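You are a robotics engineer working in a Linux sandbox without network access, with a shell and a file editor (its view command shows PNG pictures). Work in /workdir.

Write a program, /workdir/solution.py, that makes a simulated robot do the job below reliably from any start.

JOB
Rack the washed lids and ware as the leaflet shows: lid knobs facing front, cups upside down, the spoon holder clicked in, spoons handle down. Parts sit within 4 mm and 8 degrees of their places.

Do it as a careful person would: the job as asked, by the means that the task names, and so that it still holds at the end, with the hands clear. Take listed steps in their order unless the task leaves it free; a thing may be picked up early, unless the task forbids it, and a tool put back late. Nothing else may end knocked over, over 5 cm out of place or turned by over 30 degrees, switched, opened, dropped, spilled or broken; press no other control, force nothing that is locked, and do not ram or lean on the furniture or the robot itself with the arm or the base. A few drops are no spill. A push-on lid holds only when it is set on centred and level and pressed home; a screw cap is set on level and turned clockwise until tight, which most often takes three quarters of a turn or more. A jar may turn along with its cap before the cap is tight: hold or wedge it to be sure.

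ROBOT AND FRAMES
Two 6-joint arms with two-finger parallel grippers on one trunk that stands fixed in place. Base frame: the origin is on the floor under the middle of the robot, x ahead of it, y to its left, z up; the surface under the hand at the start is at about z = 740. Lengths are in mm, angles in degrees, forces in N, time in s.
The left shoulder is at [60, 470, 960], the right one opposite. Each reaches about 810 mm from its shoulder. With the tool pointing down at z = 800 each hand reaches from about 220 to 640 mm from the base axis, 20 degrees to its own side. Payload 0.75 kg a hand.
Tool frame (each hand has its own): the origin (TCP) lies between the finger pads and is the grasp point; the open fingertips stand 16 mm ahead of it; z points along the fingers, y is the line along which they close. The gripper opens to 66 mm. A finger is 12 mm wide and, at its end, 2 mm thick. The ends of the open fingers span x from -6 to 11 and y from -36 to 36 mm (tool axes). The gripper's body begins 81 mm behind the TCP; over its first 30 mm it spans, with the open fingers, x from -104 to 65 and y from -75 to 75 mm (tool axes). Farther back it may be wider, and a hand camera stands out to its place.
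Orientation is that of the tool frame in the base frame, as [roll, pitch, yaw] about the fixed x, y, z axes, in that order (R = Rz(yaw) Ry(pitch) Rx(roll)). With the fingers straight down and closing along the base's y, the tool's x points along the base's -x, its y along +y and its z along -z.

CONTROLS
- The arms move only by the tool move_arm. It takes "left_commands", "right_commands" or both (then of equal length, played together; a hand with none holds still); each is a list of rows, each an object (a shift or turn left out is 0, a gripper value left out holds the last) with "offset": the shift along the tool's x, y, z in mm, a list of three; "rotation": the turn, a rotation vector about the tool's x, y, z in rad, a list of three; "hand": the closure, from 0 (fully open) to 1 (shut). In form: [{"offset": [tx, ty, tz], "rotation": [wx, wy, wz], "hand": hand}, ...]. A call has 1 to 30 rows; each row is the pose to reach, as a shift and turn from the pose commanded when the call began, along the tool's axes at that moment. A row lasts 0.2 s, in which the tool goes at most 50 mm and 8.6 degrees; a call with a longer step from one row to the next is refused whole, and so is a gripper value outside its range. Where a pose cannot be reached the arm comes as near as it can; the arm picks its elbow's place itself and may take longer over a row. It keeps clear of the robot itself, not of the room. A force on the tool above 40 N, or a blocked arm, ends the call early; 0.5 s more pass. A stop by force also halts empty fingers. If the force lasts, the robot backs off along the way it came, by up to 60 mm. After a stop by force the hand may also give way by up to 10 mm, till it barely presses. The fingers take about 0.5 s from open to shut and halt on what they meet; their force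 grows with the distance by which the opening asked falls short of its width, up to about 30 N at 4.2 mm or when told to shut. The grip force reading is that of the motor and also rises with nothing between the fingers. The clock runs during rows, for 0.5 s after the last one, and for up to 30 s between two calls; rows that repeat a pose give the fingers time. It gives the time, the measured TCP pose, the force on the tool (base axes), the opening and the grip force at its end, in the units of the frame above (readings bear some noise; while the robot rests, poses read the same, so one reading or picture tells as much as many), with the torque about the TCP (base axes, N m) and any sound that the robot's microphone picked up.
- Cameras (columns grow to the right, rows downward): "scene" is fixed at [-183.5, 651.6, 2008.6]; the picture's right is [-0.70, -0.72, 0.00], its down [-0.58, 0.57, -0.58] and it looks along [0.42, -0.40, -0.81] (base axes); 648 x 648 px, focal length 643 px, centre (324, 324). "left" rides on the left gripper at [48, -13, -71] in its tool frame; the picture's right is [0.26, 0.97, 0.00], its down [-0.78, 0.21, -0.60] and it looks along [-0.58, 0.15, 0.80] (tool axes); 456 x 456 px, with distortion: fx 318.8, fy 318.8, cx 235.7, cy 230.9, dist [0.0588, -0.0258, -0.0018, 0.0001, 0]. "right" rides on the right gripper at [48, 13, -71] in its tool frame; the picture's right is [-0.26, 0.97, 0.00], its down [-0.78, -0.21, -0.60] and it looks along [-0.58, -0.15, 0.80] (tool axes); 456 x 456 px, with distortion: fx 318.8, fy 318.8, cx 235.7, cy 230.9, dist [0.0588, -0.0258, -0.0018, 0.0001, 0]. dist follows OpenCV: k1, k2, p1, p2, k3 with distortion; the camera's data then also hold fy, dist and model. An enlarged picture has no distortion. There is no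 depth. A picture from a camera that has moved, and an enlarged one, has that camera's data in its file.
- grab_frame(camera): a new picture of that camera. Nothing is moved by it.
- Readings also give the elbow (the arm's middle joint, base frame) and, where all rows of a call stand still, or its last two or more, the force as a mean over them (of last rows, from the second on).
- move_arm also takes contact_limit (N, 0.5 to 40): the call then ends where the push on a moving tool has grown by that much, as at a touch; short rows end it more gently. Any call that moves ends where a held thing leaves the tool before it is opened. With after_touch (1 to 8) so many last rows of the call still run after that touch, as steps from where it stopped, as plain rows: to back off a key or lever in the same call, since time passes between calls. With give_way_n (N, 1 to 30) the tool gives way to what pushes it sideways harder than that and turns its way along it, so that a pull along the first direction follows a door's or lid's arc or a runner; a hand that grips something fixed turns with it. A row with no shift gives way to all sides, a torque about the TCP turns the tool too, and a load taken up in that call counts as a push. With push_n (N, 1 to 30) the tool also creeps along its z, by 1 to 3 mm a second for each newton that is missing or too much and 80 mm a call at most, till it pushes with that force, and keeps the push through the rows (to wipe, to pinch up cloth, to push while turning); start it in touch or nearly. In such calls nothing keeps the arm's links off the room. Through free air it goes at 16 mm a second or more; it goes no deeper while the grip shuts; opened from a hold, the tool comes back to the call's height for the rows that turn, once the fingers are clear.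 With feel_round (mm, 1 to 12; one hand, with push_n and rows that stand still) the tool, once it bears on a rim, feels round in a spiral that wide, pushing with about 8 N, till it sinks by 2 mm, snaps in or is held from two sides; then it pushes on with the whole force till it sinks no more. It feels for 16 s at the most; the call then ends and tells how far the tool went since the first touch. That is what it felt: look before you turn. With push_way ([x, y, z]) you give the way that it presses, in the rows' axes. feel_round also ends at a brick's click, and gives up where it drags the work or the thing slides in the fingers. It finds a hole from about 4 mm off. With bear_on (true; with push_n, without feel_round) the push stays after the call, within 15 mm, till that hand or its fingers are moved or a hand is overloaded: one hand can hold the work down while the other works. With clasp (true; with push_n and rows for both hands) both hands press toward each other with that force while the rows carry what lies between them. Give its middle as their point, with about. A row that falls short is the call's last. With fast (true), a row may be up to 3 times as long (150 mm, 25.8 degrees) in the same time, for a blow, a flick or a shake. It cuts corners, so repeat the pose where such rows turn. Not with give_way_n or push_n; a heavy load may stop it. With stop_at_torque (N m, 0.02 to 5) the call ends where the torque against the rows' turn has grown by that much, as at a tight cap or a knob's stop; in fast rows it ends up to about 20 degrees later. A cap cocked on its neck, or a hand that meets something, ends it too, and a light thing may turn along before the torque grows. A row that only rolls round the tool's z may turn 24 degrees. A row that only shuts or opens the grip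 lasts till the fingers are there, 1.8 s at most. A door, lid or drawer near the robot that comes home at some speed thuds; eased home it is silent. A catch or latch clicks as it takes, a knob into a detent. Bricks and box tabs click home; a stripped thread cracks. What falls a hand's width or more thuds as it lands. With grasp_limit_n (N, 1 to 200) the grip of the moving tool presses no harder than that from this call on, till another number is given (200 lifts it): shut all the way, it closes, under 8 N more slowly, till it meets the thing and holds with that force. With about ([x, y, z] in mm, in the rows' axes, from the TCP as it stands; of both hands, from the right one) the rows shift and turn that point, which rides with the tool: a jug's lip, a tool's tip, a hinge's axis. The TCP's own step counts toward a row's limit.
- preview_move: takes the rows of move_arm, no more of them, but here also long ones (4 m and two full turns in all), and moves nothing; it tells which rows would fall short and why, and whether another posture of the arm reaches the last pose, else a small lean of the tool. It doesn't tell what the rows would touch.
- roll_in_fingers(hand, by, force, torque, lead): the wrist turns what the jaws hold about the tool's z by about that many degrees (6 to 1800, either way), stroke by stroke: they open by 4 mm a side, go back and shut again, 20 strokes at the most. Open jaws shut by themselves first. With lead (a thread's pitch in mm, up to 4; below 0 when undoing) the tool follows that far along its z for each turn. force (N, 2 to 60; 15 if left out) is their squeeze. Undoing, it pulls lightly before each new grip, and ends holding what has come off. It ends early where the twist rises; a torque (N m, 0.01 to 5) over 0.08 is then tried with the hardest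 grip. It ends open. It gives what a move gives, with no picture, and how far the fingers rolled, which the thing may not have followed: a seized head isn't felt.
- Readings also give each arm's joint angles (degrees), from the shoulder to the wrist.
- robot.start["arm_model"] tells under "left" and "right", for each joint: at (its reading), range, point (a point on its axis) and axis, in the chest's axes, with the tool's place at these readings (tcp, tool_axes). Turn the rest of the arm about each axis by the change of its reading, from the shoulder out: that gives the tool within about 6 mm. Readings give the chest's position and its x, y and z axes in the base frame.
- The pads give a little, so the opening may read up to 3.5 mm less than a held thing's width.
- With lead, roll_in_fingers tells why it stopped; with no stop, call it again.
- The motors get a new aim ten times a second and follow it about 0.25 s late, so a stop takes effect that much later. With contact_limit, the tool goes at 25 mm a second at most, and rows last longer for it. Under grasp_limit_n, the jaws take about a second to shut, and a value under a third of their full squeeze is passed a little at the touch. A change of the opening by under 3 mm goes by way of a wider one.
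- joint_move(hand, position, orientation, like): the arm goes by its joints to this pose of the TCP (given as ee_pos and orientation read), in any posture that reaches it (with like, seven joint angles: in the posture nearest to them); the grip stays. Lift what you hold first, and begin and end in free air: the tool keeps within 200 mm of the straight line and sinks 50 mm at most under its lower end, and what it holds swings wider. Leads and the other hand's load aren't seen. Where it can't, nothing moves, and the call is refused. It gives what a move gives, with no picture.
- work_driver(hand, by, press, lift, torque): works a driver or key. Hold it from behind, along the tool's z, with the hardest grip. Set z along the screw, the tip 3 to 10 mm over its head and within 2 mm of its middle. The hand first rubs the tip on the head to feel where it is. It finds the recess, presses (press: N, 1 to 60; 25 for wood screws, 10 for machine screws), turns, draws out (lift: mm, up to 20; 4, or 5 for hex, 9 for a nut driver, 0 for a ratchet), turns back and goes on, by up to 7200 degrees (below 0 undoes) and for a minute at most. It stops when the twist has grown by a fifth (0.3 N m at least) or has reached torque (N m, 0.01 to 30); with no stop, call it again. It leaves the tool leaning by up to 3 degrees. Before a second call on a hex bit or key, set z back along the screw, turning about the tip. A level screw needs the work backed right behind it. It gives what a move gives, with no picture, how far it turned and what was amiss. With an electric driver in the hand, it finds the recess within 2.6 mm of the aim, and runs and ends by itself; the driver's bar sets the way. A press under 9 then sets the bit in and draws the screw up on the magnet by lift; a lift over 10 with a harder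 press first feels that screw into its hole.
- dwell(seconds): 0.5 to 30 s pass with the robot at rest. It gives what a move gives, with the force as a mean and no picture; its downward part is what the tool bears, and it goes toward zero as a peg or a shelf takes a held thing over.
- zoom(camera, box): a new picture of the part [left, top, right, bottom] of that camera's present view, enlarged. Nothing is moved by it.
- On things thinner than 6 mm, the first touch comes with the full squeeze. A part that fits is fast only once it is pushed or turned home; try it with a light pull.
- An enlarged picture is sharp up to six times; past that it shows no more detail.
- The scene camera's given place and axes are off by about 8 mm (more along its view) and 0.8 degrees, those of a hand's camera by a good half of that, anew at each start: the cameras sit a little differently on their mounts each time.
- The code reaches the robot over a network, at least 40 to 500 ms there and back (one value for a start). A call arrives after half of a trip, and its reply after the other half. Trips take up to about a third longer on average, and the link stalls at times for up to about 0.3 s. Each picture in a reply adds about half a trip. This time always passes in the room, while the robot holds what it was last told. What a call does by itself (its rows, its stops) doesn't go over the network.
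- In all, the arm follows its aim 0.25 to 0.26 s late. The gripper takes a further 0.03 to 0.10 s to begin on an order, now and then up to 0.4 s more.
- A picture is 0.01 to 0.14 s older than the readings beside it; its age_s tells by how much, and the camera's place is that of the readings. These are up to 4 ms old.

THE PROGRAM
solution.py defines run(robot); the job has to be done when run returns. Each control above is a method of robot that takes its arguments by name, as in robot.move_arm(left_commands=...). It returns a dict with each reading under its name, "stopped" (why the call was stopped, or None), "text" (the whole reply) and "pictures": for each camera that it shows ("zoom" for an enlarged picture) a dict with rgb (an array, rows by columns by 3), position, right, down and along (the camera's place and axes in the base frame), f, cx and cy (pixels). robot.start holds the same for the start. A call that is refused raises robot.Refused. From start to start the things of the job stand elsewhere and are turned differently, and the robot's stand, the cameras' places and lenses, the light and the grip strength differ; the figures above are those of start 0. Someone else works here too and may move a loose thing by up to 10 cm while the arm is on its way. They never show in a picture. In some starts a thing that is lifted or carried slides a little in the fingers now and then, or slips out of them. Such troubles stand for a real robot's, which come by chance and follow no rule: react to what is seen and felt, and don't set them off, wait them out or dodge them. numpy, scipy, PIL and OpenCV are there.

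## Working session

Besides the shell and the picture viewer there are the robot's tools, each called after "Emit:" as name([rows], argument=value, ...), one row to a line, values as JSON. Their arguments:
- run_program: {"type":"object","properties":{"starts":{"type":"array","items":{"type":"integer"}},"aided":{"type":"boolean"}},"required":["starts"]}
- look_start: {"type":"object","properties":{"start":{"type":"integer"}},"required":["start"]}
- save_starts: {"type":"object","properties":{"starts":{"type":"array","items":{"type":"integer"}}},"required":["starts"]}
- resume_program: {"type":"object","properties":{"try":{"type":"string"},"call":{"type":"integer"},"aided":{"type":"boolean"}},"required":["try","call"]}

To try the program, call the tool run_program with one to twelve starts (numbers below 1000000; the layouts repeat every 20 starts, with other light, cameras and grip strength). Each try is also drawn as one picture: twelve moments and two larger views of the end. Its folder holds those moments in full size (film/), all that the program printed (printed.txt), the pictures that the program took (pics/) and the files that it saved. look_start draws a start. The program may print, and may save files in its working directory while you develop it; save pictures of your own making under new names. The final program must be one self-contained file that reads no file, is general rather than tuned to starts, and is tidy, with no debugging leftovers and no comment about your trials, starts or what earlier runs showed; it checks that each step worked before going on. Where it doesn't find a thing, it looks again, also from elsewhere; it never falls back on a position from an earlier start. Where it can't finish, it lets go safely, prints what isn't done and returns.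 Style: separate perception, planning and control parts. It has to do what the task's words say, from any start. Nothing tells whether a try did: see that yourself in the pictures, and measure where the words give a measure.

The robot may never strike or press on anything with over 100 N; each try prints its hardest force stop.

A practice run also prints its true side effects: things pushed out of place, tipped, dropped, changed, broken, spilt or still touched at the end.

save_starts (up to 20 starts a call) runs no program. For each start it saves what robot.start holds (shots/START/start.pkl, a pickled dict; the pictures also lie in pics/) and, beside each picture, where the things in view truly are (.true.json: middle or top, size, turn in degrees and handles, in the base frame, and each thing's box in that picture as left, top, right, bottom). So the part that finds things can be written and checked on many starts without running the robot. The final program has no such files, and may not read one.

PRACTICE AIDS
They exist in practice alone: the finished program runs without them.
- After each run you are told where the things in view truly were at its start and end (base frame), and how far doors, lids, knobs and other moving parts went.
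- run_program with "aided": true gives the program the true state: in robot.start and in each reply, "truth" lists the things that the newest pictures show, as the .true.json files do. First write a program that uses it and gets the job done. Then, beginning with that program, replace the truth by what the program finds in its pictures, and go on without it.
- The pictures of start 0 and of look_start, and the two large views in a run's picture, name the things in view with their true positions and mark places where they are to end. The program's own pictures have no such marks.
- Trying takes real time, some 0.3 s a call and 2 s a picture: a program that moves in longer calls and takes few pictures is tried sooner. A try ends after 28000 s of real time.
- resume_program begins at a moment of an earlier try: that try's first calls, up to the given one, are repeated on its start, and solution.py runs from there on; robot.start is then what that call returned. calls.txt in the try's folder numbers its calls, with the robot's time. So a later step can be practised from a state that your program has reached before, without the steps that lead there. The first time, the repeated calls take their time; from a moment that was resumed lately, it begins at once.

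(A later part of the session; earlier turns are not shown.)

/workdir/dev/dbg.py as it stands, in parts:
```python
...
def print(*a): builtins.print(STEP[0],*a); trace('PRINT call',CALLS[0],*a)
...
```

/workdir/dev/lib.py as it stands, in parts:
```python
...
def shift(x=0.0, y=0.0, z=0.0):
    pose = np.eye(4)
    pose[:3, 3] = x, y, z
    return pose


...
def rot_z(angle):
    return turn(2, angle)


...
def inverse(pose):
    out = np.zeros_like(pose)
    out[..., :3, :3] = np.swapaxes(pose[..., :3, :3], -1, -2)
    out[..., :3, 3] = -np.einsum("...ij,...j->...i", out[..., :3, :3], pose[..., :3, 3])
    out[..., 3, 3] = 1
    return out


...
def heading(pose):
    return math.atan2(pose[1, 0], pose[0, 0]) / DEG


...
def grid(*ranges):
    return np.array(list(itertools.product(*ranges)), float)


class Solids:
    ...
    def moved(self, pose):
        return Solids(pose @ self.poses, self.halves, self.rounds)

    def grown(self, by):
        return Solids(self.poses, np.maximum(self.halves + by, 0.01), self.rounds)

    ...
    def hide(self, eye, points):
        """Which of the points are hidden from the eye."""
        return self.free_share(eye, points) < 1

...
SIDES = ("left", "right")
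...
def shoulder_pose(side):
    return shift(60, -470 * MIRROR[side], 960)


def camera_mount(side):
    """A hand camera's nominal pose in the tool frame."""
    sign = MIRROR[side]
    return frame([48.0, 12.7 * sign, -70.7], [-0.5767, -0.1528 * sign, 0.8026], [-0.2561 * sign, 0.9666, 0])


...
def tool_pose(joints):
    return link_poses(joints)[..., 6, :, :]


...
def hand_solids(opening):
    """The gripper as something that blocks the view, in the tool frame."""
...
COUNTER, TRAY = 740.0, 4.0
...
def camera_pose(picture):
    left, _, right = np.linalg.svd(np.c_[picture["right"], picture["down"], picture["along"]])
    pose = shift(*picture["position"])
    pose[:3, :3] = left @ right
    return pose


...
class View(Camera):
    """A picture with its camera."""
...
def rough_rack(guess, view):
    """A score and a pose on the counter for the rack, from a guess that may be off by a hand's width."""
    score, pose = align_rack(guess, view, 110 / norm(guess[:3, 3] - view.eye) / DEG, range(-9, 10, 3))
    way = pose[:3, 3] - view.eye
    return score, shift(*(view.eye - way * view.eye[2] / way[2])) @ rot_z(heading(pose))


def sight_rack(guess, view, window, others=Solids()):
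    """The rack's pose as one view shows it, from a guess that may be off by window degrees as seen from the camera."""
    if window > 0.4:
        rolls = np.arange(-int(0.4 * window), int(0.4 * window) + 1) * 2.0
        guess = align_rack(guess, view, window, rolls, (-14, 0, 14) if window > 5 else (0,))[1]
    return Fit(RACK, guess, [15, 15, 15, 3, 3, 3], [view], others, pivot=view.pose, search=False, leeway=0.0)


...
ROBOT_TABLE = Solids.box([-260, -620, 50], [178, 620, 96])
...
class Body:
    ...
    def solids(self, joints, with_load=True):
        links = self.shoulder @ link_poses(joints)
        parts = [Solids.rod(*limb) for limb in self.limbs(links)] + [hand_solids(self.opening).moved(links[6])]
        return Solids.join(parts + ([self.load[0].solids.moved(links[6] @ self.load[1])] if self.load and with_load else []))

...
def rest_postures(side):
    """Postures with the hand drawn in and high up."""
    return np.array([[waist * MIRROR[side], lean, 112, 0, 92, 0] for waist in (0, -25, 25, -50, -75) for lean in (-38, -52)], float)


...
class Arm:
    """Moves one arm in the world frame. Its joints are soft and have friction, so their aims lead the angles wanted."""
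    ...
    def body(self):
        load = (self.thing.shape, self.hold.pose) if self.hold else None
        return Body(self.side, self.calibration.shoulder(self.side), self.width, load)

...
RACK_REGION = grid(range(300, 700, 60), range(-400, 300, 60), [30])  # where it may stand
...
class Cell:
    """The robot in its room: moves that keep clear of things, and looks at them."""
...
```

View /workdir/runs/035_start315/film.png

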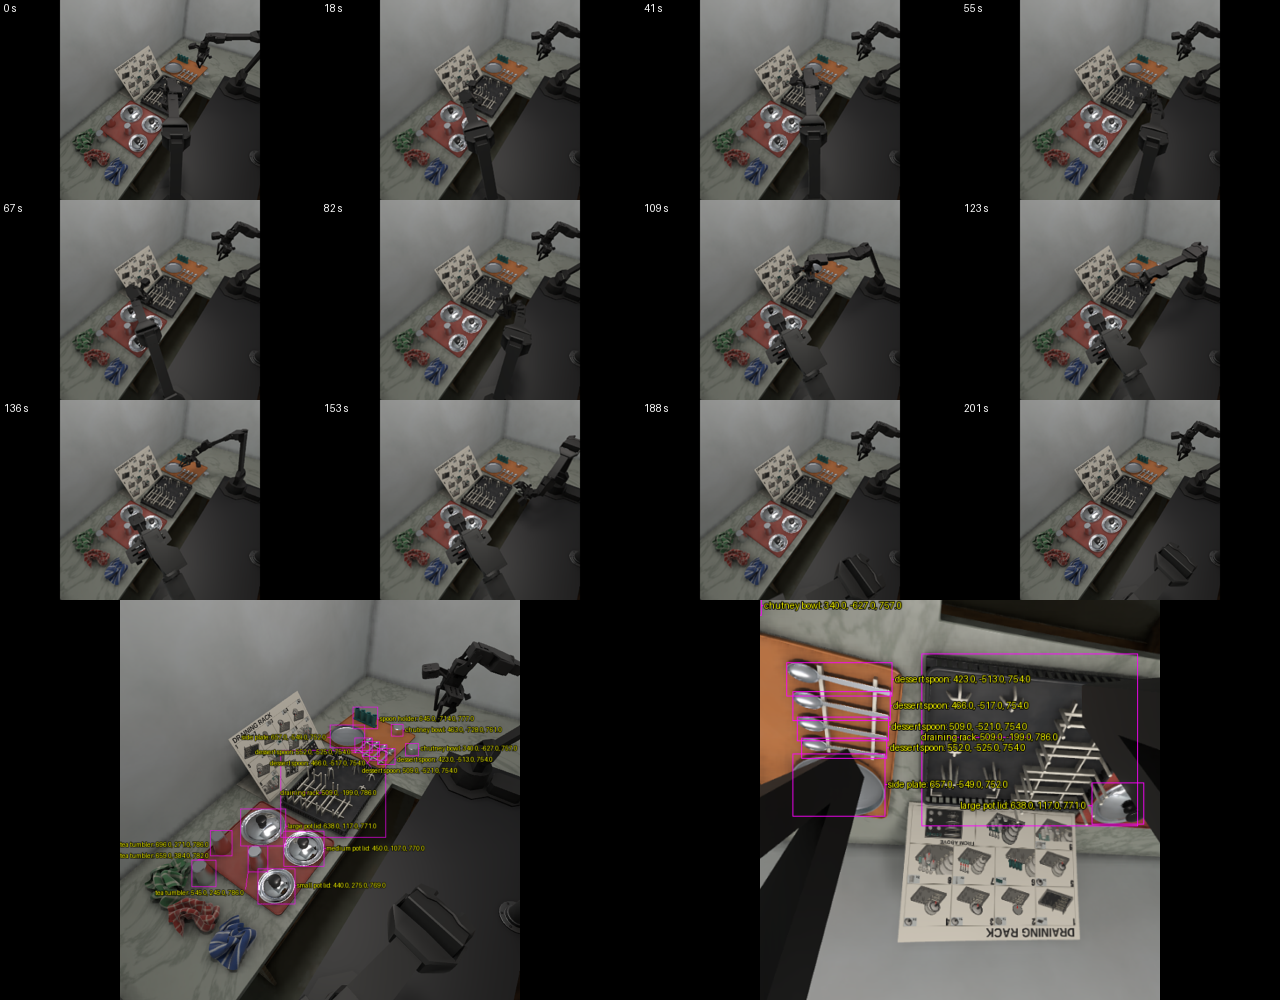

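View /workdir/runs/035_start313/film.png

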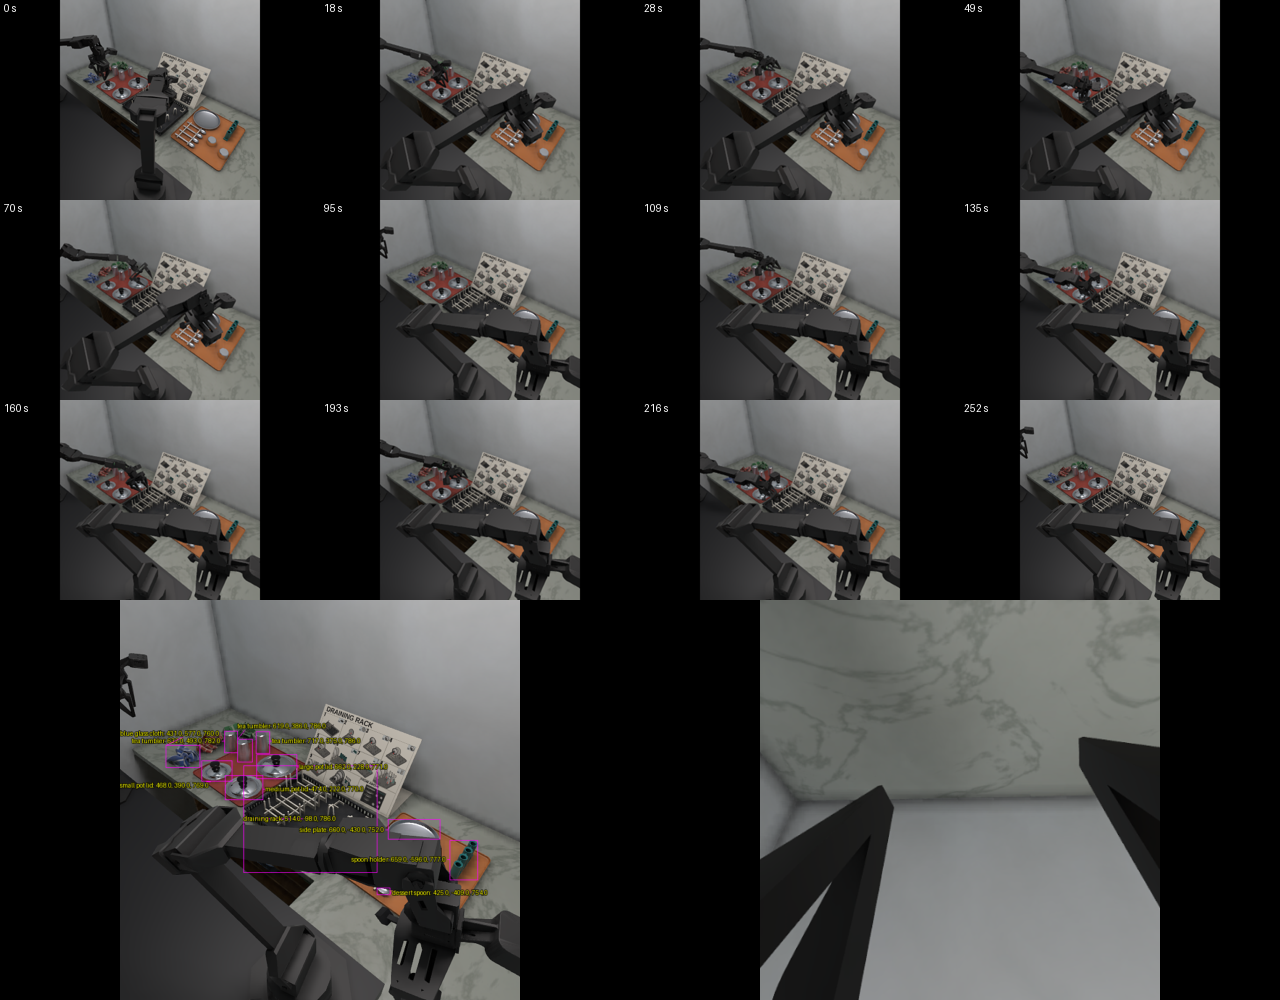

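```bash
cd /workdir; grep -n "^def rest_postures" -A8 solution.py; grep -n "^def rough_rack" -A22 solution.py; grep -n "^def sight_rack" -A8 solution.py; grep -n "^RACK_REGION\|^ROBOT_TABLE\|^JOINT_\|^LIMITS" -A2 solution.py; grep -n "def on_the_way" -A12 solution.py; grep -n "^def surroundings\|^def fixtures" -A14 solution.py; grep -n "^class Calibration" -A50 solution.py | cut -c1-170; head -30 dev/dv.py
```

```text
1417:def rest_postures(side):
1418-    """Postures with the hand drawn in and high up."""
1419-    return np.array([[waist * MIRROR[side], lean, 112, 0, 92, 0] for waist in (0, -25, 25, -50, -75) for lean in (-38, -52)], float)
1420-
1421-
1422-def telling_postures(calibration, side, postures, now):
1423-    """The postures in the order of how much a sight of the rack from them would tell, less a little for the way there."""
1424-    noise = np.array([0.6] * 3 + [0.1] * 3)
1425-    slopes = np.array([calibration.slopes(side, joints - calibration.offsets(side)) for joints in postures]) / noise[:, None]
847:def rough_rack(guess, view):
848-    """A score and a pose on the counter for the rack, from a guess that may be off by a hand's width."""
849-    score, pose = align_rack(guess, view, 110 / norm(guess[:3, 3] - view.eye) / DEG, range(-9, 10, 3))
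850-    way = pose[:3, 3] - view.eye
851-    return score, shift(*(view.eye - way * view.eye[2] / way[2])) @ rot_z(heading(pose))
852-
853-
854-def sight_rack(guess, view, window, others=Solids()):
855-    """The rack's pose as one view shows it, from a guess that may be off by window degrees as seen from the camera."""
856-    if window > 0.4:
857-        rolls = np.arange(-int(0.4 * window), int(0.4 * window) + 1) * 2.0
858-        guess = align_rack(guess, view, window, rolls, (-14, 0, 14) if window > 5 else (0,))[1]
859-    return Fit(RACK, guess, [15, 15, 15, 3, 3, 3], [view], others, pivot=view.pose, search=False, leeway=0.0)
860-
861-
862-class Calibration:
863-    """Where the arms, their cameras and the rack truly are, worked out from how the hand cameras see the rack.
864-
865-    The world frame is the base frame, set level and with z = 0 on the counter. The unknowns are the rack's place, the
866-    trunk's height and lean, and for each arm the seat of its shoulder, the offsets of its joints and the seat of its camera.
867-    """
868-
869-    ARM_SPREADS = [1.2, 1.2, 1.2, 0.12, 0.12, 0.01] + [1.5, 1.5, 2.0, 3.5, 3.5, 3.5] + [4.0, 4.0, 4.0, 0.5, 0.5, 0.5]
854:def sight_rack(guess, view, window, others=Solids()):
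855-    """The rack's pose as one view shows it, from a guess that may be off by window degrees as seen from the camera."""
856-    if window > 0.4:
857-        rolls = np.arange(-int(0.4 * window), int(0.4 * window) + 1) * 2.0
858-        guess = align_rack(guess, view, window, rolls, (-14, 0, 14) if window > 5 else (0,))[1]
859-    return Fit(RACK, guess, [15, 15, 15, 3, 3, 3], [view], others, pivot=view.pose, search=False, leeway=0.0)
860-
861-
862-class Calibration:
224:JOINT_LOW = np.array([-175.0, -104, 2, -175, -105, -175])
225:JOINT_HIGH = np.array([175.0, 70, 178, 175, 126, 175])
226:JOINT_AXES = (2, 1, 1, 0, 1, 0)
227-UPPER_ARM, ELBOW_OFFSET, FOREARM, HAND_LENGTH = 300.0, 59.55, 300.0, 200.0
228-LINKS = [np.eye(4), np.eye(4), shift(ELBOW_OFFSET, 0, UPPER_ARM) @ rot_y(-90), shift(200), shift(100), shift(70)]
--
1132:ROBOT_TABLE = Solids.box([-260, -620, 50], [178, 620, 96])
1133-TRAY_RIMS = Solids.box([-500, -1500, -100], [1500, 1500, 15])
1134-UNSEEN_THINGS = Solids.box([-500, -1500, -100], [1500, 1500, 110])
--
1138:JOINT_LEVERS = np.array([10.0, 10.0, 7.0, 3.5, 4.0, 2.5])  # about how far a degree moves the hand
1139-PLAN_LOW, PLAN_HIGH = np.array([-120.0, -70, 22, -160, 11, -165]), np.array([120.0, 68, 150, 160, 114, 165])
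1140-PLAN_SLACK = np.array([8.0, 1.5, 5, 8, 5, 4])  # how far a correction may go beyond these
--
1873:RACK_REGION = grid(range(300, 700, 60), range(-400, 300, 60), [30])  # where it may stand
1874-SIDE_AREAS = {"left": (-230, 330, 180, 700), "right": (-290, 300, -720, -180)}  # x from, x to, y from, y to in the rack's frame
1875-LIKELY_WARE = {"left": (*LID_SIZES, "tumbler"), "right": ("plate", "holder", "bowl", "spoon")}  # where to look first
1207:    def on_the_way(self, without=()):
1208-        """What a hand must miss on its way from one place to the next."""
1209-        if not self.surveyed:
1210-            return self.fixtures() + UNSEEN_THINGS
1211-        return self.fixtures() + self.ware(without) + TRAY_RIMS + CLOTHS.moved(self.site)
1212-
1213-    def in_rack(self, points):
1214-        return (abs(apply(inverse(self.rack), points)[..., :2]) < [145, 185]).all(-1)
1215-
1216-    def is_near_place(self, thing):
1217-        return norm((inverse(self.rack) @ thing.pose - thing.place.pose)[:2, 3]) < 35
1218-
1219-    def move_rack(self, pose):
862:class Calibration:
863-    """Where the arms, their cameras and the rack truly are, worked out from how the hand cameras see the rack.
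864-
865-    The world frame is the base frame, set level and with z = 0 on the counter. The unknowns are the rack's place, the
866-    trunk's height and lean, and for each arm the seat of its shoulder, the offsets of its joints and the seat of its camera.
867-    """
868-
869-    ARM_SPREADS = [1.2, 1.2, 1.2, 0.12, 0.12, 0.01] + [1.5, 1.5, 2.0, 3.5, 3.5, 3.5] + [4.0, 4.0, 4.0, 0.5, 0.5, 0.5]
870-    SPREADS = np.array([25.0, 25.0, 4.0] + [3.0, 0.3, 0.3] + 2 * ARM_SPREADS)
871-
872-    def __init__(self):
873-        self.values, self.covariance = np.zeros(len(self.SPREADS)), np.diag(self.SPREADS ** 2)
874-        self.first_rack, self.sightings = np.eye(4), []
875-
876-    def _arm(self, side, values):
877-        values = self.values if values is None else values
878-        return values[..., 6 + 18 * SIDES.index(side):][..., :18], values
879-
880-    def trunk(self, values=None):
881-        values = self.values if values is None else values
882-        return shift(z=960 - COUNTER) @ from_twist(values[..., [3, 3, 3, 4, 5, 5]] * [0, 0, 1, 1, 1, 0]) @ shift(z=-960)
883-
884-    def rack(self, values=None):
885-        values = self.values if values is None else values
886-        return self.first_rack @ from_twist(values[..., [0, 1, 1, 2, 2, 2]] * [1, 1, 0, 0, 0, 1])
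887-
888-    def shoulder(self, side, values=None):
889-        arm, values = self._arm(side, values)
890-        return self.trunk(values) @ shoulder_pose(side) @ from_twist(arm[..., :6])
891-
892-    def offsets(self, side, values=None):
893-        return self._arm(side, values)[0][..., 6:12]
894-
895-    def mount(self, side, values=None):
896-        return from_twist(self._arm(side, values)[0][..., 12:]) @ camera_mount(side)
897-
898-    def camera(self, side, readings, values=None):
899-        return self.shoulder(side, values) @ tool_pose(readings + self.offsets(side, values)) @ self.mount(side, values)
900-
901-    def _varied(self):
902-        return self.values + np.vstack([np.zeros(len(self.values)), np.diag(self.SPREADS) * 1e-3])
903-
904-    def slopes(self, side, readings):
905-        """How the camera's pose against the rack changes with each unknown, in the camera's axes."""
906-        values = self._varied()
907-        poses = inverse(self.rack(values)) @ self.camera(side, readings, values)
908-        return to_twist(inverse(poses[0]) @ poses[1:]).T / (self.SPREADS * 1e-3)
909-
910-    def doubt(self, side, readings):
911-        """By how many degrees the rack may lie off its expected place in the picture."""
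912-        slopes = self.slopes(side, readings)
from lib import *
import pickle, json, time, sys, glob
from PIL import Image
np.set_printoptions(precision=2,suppress=True,linewidth=200)
def tile(ims,nc,out='/tmp/a.png'):
    h=max(i.shape[0] for i in ims); w=max(i.shape[1] for i in ims)
    W=np.zeros((h*((len(ims)+nc-1)//nc),w*nc,3),np.uint8)
    for k,i in enumerate(ims): W[h*(k//nc):h*(k//nc)+i.shape[0],w*(k%nc):w*(k%nc)+i.shape[1]]=i
    Image.fromarray(W).save(out)
def show(view,items,size=456,crop=None,label='',gamma=.75,others=Solids(),raw=False):
    """items: (shape,pose); crop: margin factor round the first item"""
    pts=[]
    for shape,pose in items:
        o=Outline(shape,pose,view,others)
        if len(o): pts.append((o.trace(pose)[0],o.match(pose,.9*max(1.5,.8*o.scale))[3]))
    n=view.rgb.shape[0]; c=np.array([n/2,n/2]); h=n/2
    if crop and pts: lo,hi=pts[0][0].min(0),pts[0][0].max(0); c=(lo+hi)/2; h=min(max((hi-lo).max()/2*crop,20),n/2); c=np.clip(c,h,n-h)
    s=size/2/h; sg=-1 if view.pose[2,1]>0 else 1; s*=sg; M=np.array([[s,0,size/2-s*c[0]],[0,s,size/2-s*c[1]]])
    im=cv2.warpAffine((255*(view.rgb/255)**gamma).astype(np.uint8),M,(size,size),flags=cv2.INTER_CUBIC)
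    for u,f in ([] if raw else pts):
        for q,ok in zip(u@M[:,:2].T+M[:,2],f): cv2.circle(im,tuple(np.round(q*16).astype(int)),14,(0,255,0) if ok else (255,0,0),-1,cv2.LINE_AA,4)
    cv2.putText(im,label,(2,12),0,.45,(255,255,0),1,cv2.LINE_AA); return im
def rd(r,side):
    q=r[side+'_joint angles']; s=MIRROR[side]; return np.array([s*q[0],q[1],q[3],s*q[4],q[5],s*q[6]])
def pic_joints(pic,side,near): return nearest_joints(inverse(shoulder_pose(side))@camera_pose(pic)@inverse(camera_mount(side)),near)
KIND={'side plate':'plate','large pot lid':'large lid','medium pot lid':'medium lid','small pot lid':'small lid','tea tumbler':'tumbler','chutney bowl':'bowl','dessert spoon':'spoon','spoon holder':'holder'}
def mkview(v): return View(v['pic'],v['pose'],Solids(*v['blockers']))
def load(run):
    L=pickle.load(open(glob.glob('../runs/%s*/log.pkl'%run)[0],'rb')); L['start']=int(glob.glob('../runs/%s*/log.pkl'%run)[0].split('start')[1].split('/')[0]); return L
def truth(start,rack=None):
```

```bash
cd /workdir/dev; cat > t313.py <<'E'
from lib import *
import json
from PIL import Image
def load(p):
    d=json.load(open(p+'.json')); d['rgb']=np.array(Image.open(p+'.png').convert('RGB')); return d
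p=load('/workdir/runs/035_start313/pics/007_zoom'); print({k:v for k,v in p.items() if k!='rgb'})
for s in ('315',):
    d=json.load(open('/workdir/runs/035_start%s/pics/000_scene.json'%s)); print(d)
print(rest_postures('left')); 
for j in rest_postures('left'): print((shoulder_pose('left')@tool_pose(j))[:3,3].round())
ims=[Image.open('/workdir/runs/035_start313/pics/%s.png'%n).convert('RGB').resize((400,400)) for n in ('007_zoom','010_left','015_left','021_left')]
W=Image.new('RGB',(1600,400)); [W.paste(i,(400*k,0)) for k,i in enumerate(ims)]; W.save('/tmp/a313.png')
E
timeout 40 python3 t313.py 2>&1 | cut -c1-600; ls /workdir/runs/035_start315/ /workdir/runs/035_start315/film
```

```text
{'position': [-108.0, -654.5, 1563.9], 'right': [0.6251, -0.7805, 0.0], 'down': [-0.5103, -0.4087, -0.7567], 'along': [0.5906, 0.473, -0.6538], 'f': 915.0, 'cx': 384.6, 'cy': 228.7, 'age_s': 0.042}
{'position': [74.3, 537.1, 1661.3], 'right': [-0.8271, -0.562, 0.0], 'down': [-0.4226, 0.622, -0.6592], 'along': [0.3705, -0.5452, -0.752], 'f': 472.6, 'cx': 324.0, 'cy': 324.0, 'age_s': 0.107}
[[  0. -38. 112.   0.  92.   0.]
 [  0. -52. 112.   0.  92.   0.]
 [ 25. -38. 112.   0.  92.   0.]
 [ 25. -52. 112.   0.  92.   0.]
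 [-25. -38. 112.   0.  92.   0.]
 [-25. -52. 112.   0.  92.   0.]
 [ 50. -38. 112.   0.  92.   0.]
 [ 50. -52. 112.   0.  92.   0.]
 [ 75. -38. 112.   0.  92.   0.]
 [ 75. -52. 112.   0.  92.   0.]]
[ 259.  470. 1122.]
[ 214.  470. 1165.]
[ 240.  554. 1122.]
[ 200.  535. 1165.]
[ 240.  386. 1122.]
[ 200.  405. 1165.]
[ 188.  622. 1122.]
[ 159.  588. 1165.]
[ 112.  662. 1122.]
[ 100.  619. 1165.]
/workdir/runs/035_start315/:
calls.txt
film
film.png
pics
printed.txt
solution.py

/workdir/runs/035_start315/film:
00_0s.png
01_18s.png
02_41s.png
03_55s.png
04_67s.png
05_82s.png
06_109s.png
07_123s.png
08_136s.png
09_153s.png
10_188s.png
11_201s.png
```

View /tmp/a313.png

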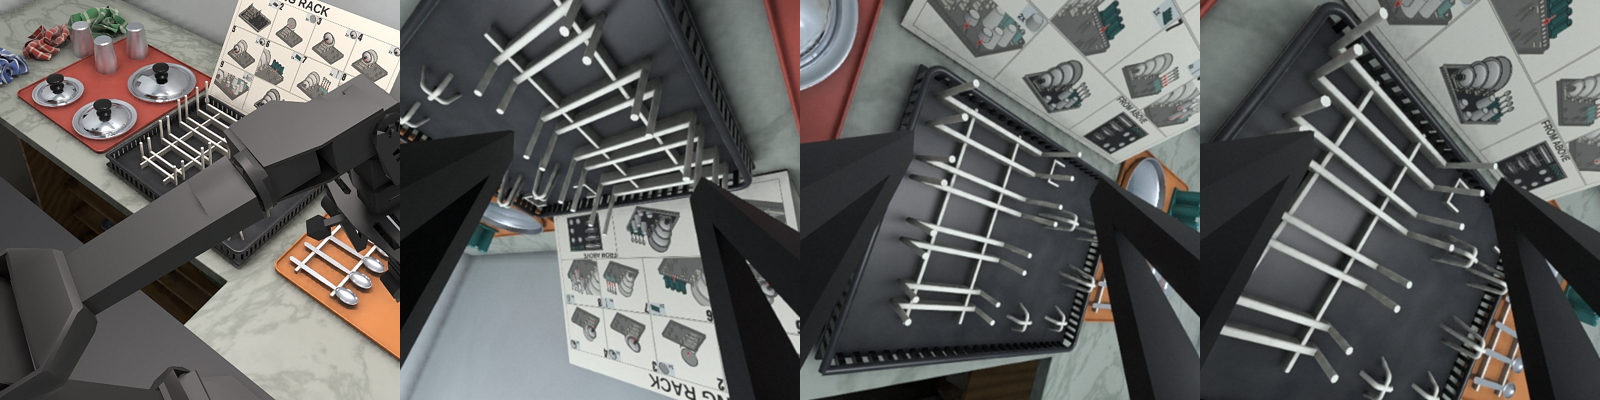

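```bash
cd /workdir/dev; cp ../solution.py clean_035.py; cp -r src src_old12; cat > ../solution.py <<'E'
def run(robot):
    s=robot.start
    print({k:v for k,v in s.items() if k.startswith('left') or k=='stopped'})
    robot.grab_frame(camera='left'); robot.grab_frame(camera='scene')
E
cat > t313.py <<'E'
from dv import *
def loadp(p):
    d=json.load(open(p+'.json')); d['rgb']=np.array(Image.open(p+'.png').convert('RGB')); return d
p=loadp('/workdir/runs/035_start313/pics/007_zoom')
S=pickle.load(open('/workdir/shots/13/start.pkl','rb'))
class Rob:
    start=S
    class Refused(Exception): pass
Arm.take_command=lambda s:None
cell=Cell(Rob); eye=camera_pose(p); eye[2,3]-=COUNTER
print(cell.cameras.scene_pose[:3,3])
for side in SIDES:
    arm=cell.arms[side]; P=rest_postures(side)
    print(side,np.array([arm.body.solids(j).grown(15).hide(eye[:3,3],RACK_REGION).mean() for j in P]))
for j in rest_postures('right')[[0,2,4]]:
    v=View(p,eye,ROBOT_TABLE+cell.arms['right'].body.solids(j).grown(15))
    found=[rough_rack(shift(x,y),v) for x,y in grid([430,550],[-260,-130,0,130])]
    print(j,[(round(float(s),2),q[:2,3].round().tolist()) for s,q in found])
    pose=max(found,key=lambda a:a[0])[1]; f=sight_rack(pose,v,1.5); print(f.support,f.seen)
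E
(timeout 60 python3 t313.py > /tmp/t313.txt 2>&1 &); grep -n "def fixtures" -A12 clean_035.py; grep -n "def camera(self, name" -A14 clean_035.py;  grep -n "def travel(" -A32 clean_035.py; grep -n "^def align_rack" -A28 clean_035.py
```

```text
1189:    def fixtures(self):
1190-        if self.rack is None:
1191-            return ROBOT_TABLE + BEHIND_RACK.moved(shift(440)).only([True, True, False])
1192-        return ROBOT_TABLE + RACK.solids.moved(self.rack) + BEHIND_RACK.moved(self.site)
1193-
1194-    def near_work(self, without=()):
1195-        """What a hand must miss when it reaches down to a thing."""
1196-        return self.fixtures() + self.ware(without)
1197-
1198-    def ledges(self, thing):
1199-        """What fingertips must not land on when they take a thing up. The row in which the spoons were found shows where their rails are."""
1200-        if thing.kind != "spoon":
1201-            return Solids()
1845:    def camera(self, name, without=None):
1846-        pose = self.scene_pose if name == "scene" else self.calibration.camera(name, self.arms[name].readings)
1847-        return Camera(self.lenses[name], pose, self.blockers(name, without))
1848-
1849-    def take(self, name, points=None, border=0.0, without=None):
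1850-        """A view from a camera, enlarged to some points with a border of so many millimetres if they are given."""
1851-        camera = self.camera(name, without)
1852-        half = np.inf
1853-        if points is not None:
1854-            pixels = np.clip(camera.project(points), 0, camera.size)
1855-            half = max(np.ptp(pixels, axis=0).max() / 2 + border * camera.focal / norm(points.mean(0) - camera.eye), camera.size[0] / 11)
1856-        if half < 0.42 * camera.size[0]:
1857-            middle = np.clip((pixels.min(0) + pixels.max(0)) / 2, half + 1, camera.size - half - 1).astype(int)
1858-            box = [int(v) for v in np.r_[middle - int(half), middle + int(half)]]
1859-            picture = order(self.robot, "zoom", camera=name, box=box)["pictures"]["zoom"]
1756:    def travel(self, corners, step=None):
1757-        """Goes through postures in straight joins, easing off at each. A row is at most step millimetres long."""
1758-        if self.adrift or travel_length(self.aim, self.lead(self.joints, self.push)) > 14:
1759-            self.take_command()
1760-        step = step or (24.0 if self.hold else 38.0)
1761-        path = []
1762-        for start, end in zip(corners, corners[1:]):
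1763-            tools = tool_pose(between_joints(start, end, np.linspace(0, 1, 13)))
1764-            twists = to_twist(inverse(tools[:-1]) @ tools[1:])
1765-            count = math.ceil(12 * max(norm(twists[:, :3], axis=1).max(), 5.5 * norm(twists[:, 3:], axis=1).max(), 0.1) / step)
1766-            speeds = np.r_[0.25, 0.6, np.ones(max(count - 1, 0)), 0.6, 0.25]
1767-            path += list(between_joints(start, end, np.cumsum(speeds) / speeds.sum()))
1768-        self.trim = self.trim / 2
1769-        self.follow(np.array(path))
1770-
1771-    def slide(self, tool, step=8.0):
1772-        """Takes the tool along a straight line."""
1773-        self.follow(self.body.line(self.tool, tool, step)[1:])
1774-
1775-    def miss(self, tool, points):
1776-        """How far points that ride with the tool are from where they would be at this tool pose."""
1777-        return apply(self.tool, points) - apply(tool, points)
1778-
1779-    def steer(self, tool):
1780-        """Trims the aims by what the joints now lack of a tool pose."""
1781-        errors = np.nan_to_num(self.body.solve(tool, loosely=True) - self.joints)
1782-        self.trim = np.clip(self.trim + np.where(errors * self.push > 0, 0.65, 0.35) * errors, -1.0, 1.0)
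1783-
1784-    def settle(self, tool, tolerance=1.0, points=np.zeros((1, 3)), weights=(1, 1, 1), tries=12):
1785-        """Goes to a tool pose and corrects the aim till the points are within the tolerance; gives how far off they stay."""
1786-        for attempt in range(tries + 1):
1787-            miss = norm(self.miss(tool, points) * weights, axis=1).max()
1788-            if miss < tolerance * max(1, attempt / 6) or attempt == tries:
821:def align_rack(guess, view, window, rolls, depths=(0,)):
822-    """Swings a guess about the camera, by up to window degrees, till the rack's white wires lie on those in the picture."""
823-    outline = Outline(RACK, guess, view, Solids())
824-    margin, size = int(view.focal * math.tan(window * DEG)), view.rgb.shape[:2]
825-    best = (0.0, guess)
826-    if len(outline) < 100:
827-        return best
828-    light = np.log(view.rgb.mean(2) + 20)
829-    slopes = [np.pad(g, margin) for g in gradients(light, max(1.0, 1.2 * outline.scale))]
830-    for roll, depth in itertools.product(rolls, depths):
831-        moved = shift(z=depth) @ rot_z(roll)
832-        pixels, normals = outline.trace(view.pose @ moved @ inverse(view.pose) @ guess)
833-        columns, rows = np.clip(np.round(pixels).astype(int), 0, np.array(size[::-1]) - 1).T
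834-        scores = 0
835-        for k in (0, 1):
836-            template = np.zeros(size, np.float32)
837-            np.add.at(template, (rows, columns), -normals[:, k] * outline.shades)
838-            scores = scores + cv2.matchTemplate(slopes[k], template, cv2.TM_CCORR)
839-        row, column = np.unravel_index(scores.argmax(), scores.shape)
840-        if scores[row, column] > best[0]:
841-            middle = np.r_[(pixels.mean(0) - view.centre) / view.focal, 1]
842-            swing = np.cross(unit(middle), unit(middle + np.array([column - margin, row - margin, 0]) / view.focal))
843-            best = (scores[row, column], view.pose @ from_twist(np.r_[0, 0, 0, swing / DEG]) @ moved @ inverse(view.pose) @ guess)
844-    return best
845-
846-
847-def rough_rack(guess, view):
848-    """A score and a pose on the counter for the rack, from a guess that may be off by a hand's width."""
849-    score, pose = align_rack(guess, view, 110 / norm(guess[:3, 3] - view.eye) / DEG, range(-9, 10, 3))
```

Emit:
resume_program(try="035_start315", call=57)

```text
start 315: the program ran to its end; ended at 178 s after 2 calls; force stops 1, the hardest at 40 N; side effects: none; picture: runs/036_start315/film.png
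truly, at the start (base frame, mm): draining rack middle [509.0, -199.0, 786.0], turned -87.0 degrees; side plate middle [657.0, -549.0, 752.0], turned -95.0 degrees; large pot lid middle [638.0, 117.0, 771.0], turned -90.0 degrees; medium pot lid middle [450.0, 107.0, 770.0], turned -90.0 degrees; small pot lid middle [440.0, 275.0, 769.0], turned -90.0 degrees; tea tumbler middle [696.0, 271.0, 786.0], turned -7.0 degrees; tea tumbler middle [659.0, 384.0, 782.0], turned -87.0 degrees; tea tumbler middle [545.0, 245.0, 786.0], turned -90.0 degrees; chutney bowl middle [463.0, -728.0, 761.0], turned 147.0 degrees; chutney bowl middle [340.0, -627.0, 757.0], turned -15.0 degrees; dessert spoon middle [423.0, -513.0, 754.0], turned -95.0 degrees; dessert spoon middle [466.0, -517.0, 754.0], turned -95.0 degrees; dessert spoon middle [509.0, -521.0, 754.0], turned -95.0 degrees; dessert spoon middle [552.0, -525.0, 754.0], turned -95.0 degrees; spoon holder middle [645.0, -714.0, 777.0], turned -5.0 degrees; red tray middle [550.0, 185.0, 745.0], turned -90.0 degrees
truly, at the end (base frame, mm): draining rack middle [509.0, -199.0, 786.0], turned -87.0 degrees; side plate middle [657.0, -549.0, 752.0], turned -95.0 degrees; large pot lid middle [638.0, 117.0, 771.0], turned -90.0 degrees; medium pot lid middle [450.0, 107.0, 770.0], turned -90.0 degrees; small pot lid middle [440.0, 275.0, 769.0], turned -90.0 degrees; tea tumbler middle [696.0, 271.0, 786.0], turned -7.0 degrees; tea tumbler middle [659.0, 384.0, 782.0], turned -87.0 degrees; tea tumbler middle [545.0, 245.0, 786.0], turned -90.0 degrees; chutney bowl middle [463.0, -728.0, 761.0], turned 147.0 degrees; chutney bowl middle [340.0, -627.0, 757.0], turned -15.0 degrees; dessert spoon middle [423.0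, -513.0, 754.0], turned -95.0 degrees; dessert spoon middle [466.0, -517.0, 754.0], turned -95.0 degrees; dessert spoon middle [509.0, -521.0, 754.0], turned -95.0 degrees; dessert spoon middle [552.0, -525.0, 754.0], turned -95.0 degrees; spoon holder middle [645.0, -714.0, 777.0], turned -5.0 degrees
{'stopped': 'stopped in row 7 (left hand): the force on the tool passed its limit at 40 N (the readings are from after the stop); the commanded pose is now the measured one', 'left_ee_pos': [183.3, 655.0, 1132.6], 'left_orientation': [-172.8, 9.9, -102.0], 'left_ft_force': [2.4, -2.8, 2.1], 'left_moment': [0.91, -0.07, 0.15], 'left_width': 65.9, 'left_gripper_force': 0.1, 'left_joint angles': [-59.7, -31.7, 0.0, 106.0, 3.7, 94.2, 18.3], 'left_elbow': [6.1, 378.0, 1247.1], "left joints allow a turn about the tool's z of": [190.0, -150.0]}
```

```bash
cd /workdir/dev; cp clean_035.py ../solution.py; cat /tmp/t313.txt
```

```text
[ -67.  -593.8  909.3]
left [0. 0. 0. 0. 0. 0. 0. 0. 0. 0.]
right [0.62 0.8  0.61 0.81 0.64 0.74 0.67 0.86 0.71 0.92]
[  0. -38. 112.   0.  92.   0.] [(5.71, [603.0, -307.0]), (0.0, [430.0, -130.0]), (69.8, [465.0, -97.0]), (21.81, [456.0, 25.0]), (0.0, [550.0, -260.0]), (0.0, [550.0, -130.0]), (60.03, [596.0, -86.0]), (26.2, [546.0, 16.0])]
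0.11904761904761904 0.037940379403794036
[-25. -38. 112.   0.  92.   0.] [(5.66, [522.0, -250.0]), (0.0, [430.0, -130.0]), (81.01, [466.0, -99.0]), (24.97, [457.0, 27.0]), (0.0, [550.0, -260.0]), (0.0, [550.0, -130.0]), (88.86, [597.0, -87.0]), (27.12, [522.0, -5.0])]
0.5951219512195122 0.18738574040219377
[ 25. -38. 112.   0.  92.   0.] [(8.63, [420.0, -239.0]), (0.0, [430.0, -130.0]), (37.95, [464.0, -99.0]), (19.03, [455.0, 30.0]), (8.73, [533.0, -326.0]), (0.0, [550.0, -130.0]), (0.0, [550.0, 0.0]), (17.48, [538.0, 13.0])]
0.0 0.0
```

```bash
cd /workdir/dev; cat > t313b.py <<'E'
from dv import *
def loadp(p):
    d=json.load(open(p+'.json')); d['rgb']=np.array(Image.open(p+'.png').convert('RGB')); return d
for n in sys.argv[1:]:
    p=loadp('/workdir/runs/035_start313/pics/'+n); eye=camera_pose(p); eye[2,3]-=COUNTER
    v=View(p,eye,ROBOT_TABLE+hand_solids(66).moved(eye@inverse(camera_mount(n[4:]))))
    t=time.time(); found=sorted([rough_rack(shift(x,y),v) for x,y in grid([430,550],[-260,-130,0,130])],key=lambda a:-a[0])[:2]
    out=[]
    for s,q in found:
        f=sight_rack(q,v,8.0); out.append((round(float(s)),q[:2,3].round().tolist(),round(f.support,2),round(f.seen,2)))
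    print(n,eye[:3,3].round(),out,'%.0fs'%(time.time()-t),flush=True)
E
(OMP_NUM_THREADS=1 timeout 25 python3 t313b.py 010_left 015_left 000_left &  OMP_NUM_THREADS=1 timeout 25 python3 t313b.py 012_left 021_left 000_right; wait) 2>&1 | cut -c1-220; sed -n 1676,1708p clean_035.py; sed -n 1720,1755p clean_035.py; sed -n 912,935p clean_035.py; ls ../runs/036_start315/pics
```

```text
012_left [451. 205. 225.] [(44, [526.0, -73.0], 0.45, 0.85), (37, [523.0, -233.0], 0.18, 1.0)] 2s
010_left [386. 155. 226.] [(46, [531.0, -106.0], 0.29, 0.74), (38, [478.0, -53.0], 0.27, 0.68)] 2s
015_left [544. 172. 306.] [(75, [509.0, -181.0], 0.34, 0.84), (49, [526.0, -163.0], 0.36, 0.87)] 2s
021_left [511. 102. 246.] [(48, [585.0, -125.0], 0.37, 0.8), (33, [453.0, -117.0], 0.41, 0.58)] 3s
000_right [ 329. -258.  318.] [(16, [585.0, -57.0], 0.36, 0.2), (15, [631.0, -262.0], 0.16, 0.76)] 2s
000_left [227.  78. 401.] [(41, [528.0, -82.0], 0.83, 0.4), (35, [439.0, -27.0], 0.32, 0.49)] 2s
        self.aim, self.push, self.trim, self.adrift = self.readings, np.zeros(6), np.zeros(6), True

    def read(self, reply):
        self.reply, self.width = reply, reply[self.side + "_width"]
        self.snapped |= any(sound in str(reply.get("heard")) for sound in ("snap", "click"))
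        pose = shift(*reply[self.side + "_ee_pos"])
        pose[:3, :3] = Rotation.from_euler("xyz", reply[self.side + "_orientation"], degrees=True).as_matrix()
        self.readings = nearest_joints(inverse(shoulder_pose(self.side)) @ pose, joint_readings(reply, self.side))

    @property
    def thing(self):
        return self.hold.thing if self.hold else None

    @property
    def joints(self):
        return self.readings + self.calibration.offsets(self.side)

    @property
    def body(self):
        load = (self.thing.shape, self.hold.pose) if self.hold else None
        return Body(self.side, self.calibration.shoulder(self.side), self.width, load)

    @property
    def tool(self):
        return self.calibration.shoulder(self.side) @ tool_pose(self.joints)

    def lead(self, joints, push):
        """The aims at which the joints come to these angles when pushed in these directions."""
        torques = gravity_torques(joints)
        sag = torques * [0, 0.13, 0.13, 0.5, 0.15, 0] + [0, 0.2, 0, 0, 0, 0]
        friction = np.array([0.12, 0.3 + 0.07 * abs(torques[1]), 0.4, 0.18, 0.16, 0.12])
        return joints - self.calibration.offsets(self.side) - sag + push * friction + self.trim

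    def play(self, aims):
        """Sends joint aims, one for each row."""
        for first in range(0, len(aims), 30):
            part = aims[first:first + 30]
            twists = to_twist(inverse(tool_pose(self.aim)) @ tool_pose(part))
            rows = [{"offset": t[:3].tolist(), "rotation": (t[3:] * DEG).tolist()} for t in twists]
            self.read(order(self.robot, "move_arm", **{self.side + "_commands": rows}))
            self.aim, stop = part[-1], self.reply["stopped"] or "out of reach" * ("out of reach" in self.reply["text"])
            if stop:
                self.forget_aim()
            self.mind_load()
            if stop:
                raise Setback(f"the {self.side} arm was stopped: {stop}")

    def mind_load(self):
        """Keeps a held thing's pose up to date, and notices when the fingers have closed on nothing."""
        thing = self.thing
        if thing:
            thing.pose = self.tool @ self.hold.pose
            if self.width < 1.2 or "left the tool" in str(self.reply.get("stopped")):
                self.hold, thing.held, thing.lost = None, False, True
                thing.pose[2, 3] = min(thing.pose[2, 3], thing.first_pose[2, 3])
                raise Setback(f"the {thing.kind} has slipped out of the {self.side} hand")

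    def follow(self, path):
        """Passes through postures, one for each row."""
        if np.isnan(path).any():
            raise Setback(f"the {self.side} arm cannot reach that far")
        aims, last = [], self.joints
        for joints in path:
            moving = abs(joints - last) * JOINT_LEVERS > 0.45
            self.push, last = np.where(moving, np.sign(joints - last), self.push), np.where(moving, joints, last)
            aims.append(self.lead(joints, self.push))
        easing = math.ceil(travel_length(self.aim, aims[0]) / 16)
        self.play(np.vstack([between_joints(self.aim, aims[0], np.arange(1, easing) / easing), aims]))

        slopes = self.slopes(side, readings)
        spreads = np.sqrt(np.diag(slopes @ self.covariance @ slopes.T))
        return norm(spreads[:2]) / 330 / DEG + spreads[3:].max()

    def add(self, side, readings, camera_in_rack, covariance):
        self.sightings.append((side, readings, camera_in_rack, covariance + np.diag([0.3] * 3 + [0.05] * 3) ** 2))
        for step in range(5):
            information, pull = np.diag(self.SPREADS ** -2), self.values / self.SPREADS ** 2
            self.misfits = []
            for side, readings, seen, noise in self.sightings:
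                error = to_twist(inverse(seen) @ inverse(self.rack()) @ self.camera(side, readings))
                weight = np.linalg.inv(noise)
                self.misfits.append(math.sqrt(error @ weight @ error))
                weight = weight / (1 + (self.misfits[-1] / 5) ** 2 if step > 1 else 1)
                slopes = self.slopes(side, readings)
                information, pull = information + slopes.T @ weight @ slopes, pull + slopes.T @ weight @ error
            self.covariance = np.linalg.inv(information)
            self.values = self.values - self.covariance @ pull


GRIP_SPREAD = np.array([2.5, 0.9, 2.5, 2.5, 3.0, 2.5])  # how a thing may shift and turn as it is gripped
SLIDE_SPREAD = GRIP_SPREAD * [1, 1, 1, 0, 0, 0]  # how it may slide in the fingers after that
LOOSE_SPREAD = np.array([3.0, 3.0, 3.0, 5.0, 5.0, 5.0])  # and how it may settle when it is let go
RACKED_MARGIN = -0.06  # amid the rack's wires fewer of a thing's edges show
081_left.json
081_left.png
082_scene.json
082_scene.png
```

View /workdir/runs/036_start315/pics/058_left.png

```text
The path /workdir/runs/036_start315/pics/058_left.png does not exist. Please provide a valid path.
```

```bash
cd /workdir/dev; cat > t313c.py <<'E'
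from dv import *
def loadp(p):
    d=json.load(open(p+'.json')); d['rgb']=np.array(Image.open(p+'.png').convert('RGB')); return d
for n in sys.argv[1:]:
    p=loadp('/workdir/runs/035_start313/pics/'+n); eye=camera_pose(p); eye[2,3]-=COUNTER
    v=View(p,eye,ROBOT_TABLE+hand_solids(66).moved(eye@inverse(camera_mount(n[4:]))))
    t=time.time(); out=[]
    for q in (shift(514,-98)@rot_z(-3),shift(465,-97)@rot_z(-3),shift(597,-87)@rot_z(-3),shift(550,-95)@rot_z(-3)):
        f=sight_rack(q,v,15.0); out.append((f.pose[:3,3].round().tolist(),round(heading(f.pose)),round(f.support,2)))
    c=eye[:3,3]+eye[:3,2]*(30-eye[2,3])/eye[2,2]
    print(n,'aim',c[:2].round(),out,'%.0fs'%(time.time()-t),flush=True)
E
(OMP_NUM_THREADS=1 timeout 30 python3 t313c.py 010_left 015_left 023_left &  OMP_NUM_THREADS=1 timeout 30 python3 t313c.py 012_left 021_left 018_left; wait) 2>&1 | cut -c1-260; grep -n "^def viewpoints" -A16 clean_035.py
```

```text
010_left aim [ 688. -125.] [([527.0, -100.0, 13.0], 1, 0.81), ([460.0, -100.0, 15.0], 1, 0.45), ([581.0, -89.0, 23.0], -1, 0.43), ([511.0, -139.0, 31.0], -6, 0.29)] 4s
012_left aim [ 623. -153.] [([525.0, -109.0, 20.0], 1, 0.78), ([550.0, -80.0, -19.0], 7, 0.26), ([583.0, -99.0, 28.0], -1, 0.35), ([508.0, -122.0, 44.0], -6, 0.28)] 4s
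015_left aim [567. -87.] [([517.0, -117.0, 21.0], 0, 0.78), ([517.0, -117.0, 21.0], 0, 0.78), ([579.0, -120.0, 15.0], -1, 0.41), ([517.0, -117.0, 21.0], 0, 0.7)] 3s
021_left aim [580. -89.] [([511.0, -114.0, 14.0], -1, 0.86), ([517.0, -114.0, -3.0], 0, 0.4), ([574.0, -114.0, 12.0], -2, 0.4), ([578.0, -114.0, 13.0], 0, 0.44)] 3s
023_left aim [586. -95.] [([512.0, -114.0, 10.0], -1, 0.84), ([531.0, -77.0, -28.0], 3, 0.27), ([574.0, -115.0, 17.0], -2, 0.38), ([579.0, -97.0, 7.0], 2, 0.31)] 3s
018_left aim [576. -81.] [([515.0, -113.0, 17.0], 0, 0.87), ([521.0, -115.0, -3.0], 1, 0.32), ([579.0, -111.0, 16.0], 0, 0.42), ([515.0, -113.0, 17.0], 0, 0.87)] 3s
1376:def viewpoints(body, target, distances, elevations, rolls=(0,)):
1377-    """Postures in which the hand's camera sees a point between the open fingers, and where the camera then is."""
1378-    mount = camera_mount(body.side)
1379-    sight = frame(mount[:3, 3], [-0.48, -0.13 * MIRROR[body.side], 0.87], EX)
1380-    azimuth, elevation, roll, distance = grid(range(-180, 180, 15), elevations, rolls, distances).T
1381-    eyes = shift(*target) @ rot_z(azimuth) @ rot_y(90 + elevation) @ rot_z(roll)
1382-    eyes[:, :3, 3] -= distance[:, None] * eyes[:, :3, 2]
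1383-    joints = body.solve(eyes @ inverse(sight))
1384-    reached = ~np.isnan(joints[:, 0])
1385-    return joints[reached], eyes[reached, :3, 3]
1386-
1387-
1388-def clearest_view(body, lens, postures, costs, points, screens, obstacles, margin):
1389-    """The index of the free posture for which its cost and the share of the points that it does not see are least."""
1390-    least, best = np.inf, None
1391-    for index in np.argsort(costs)[:250]:
1392-        if costs[index] >= least:
```

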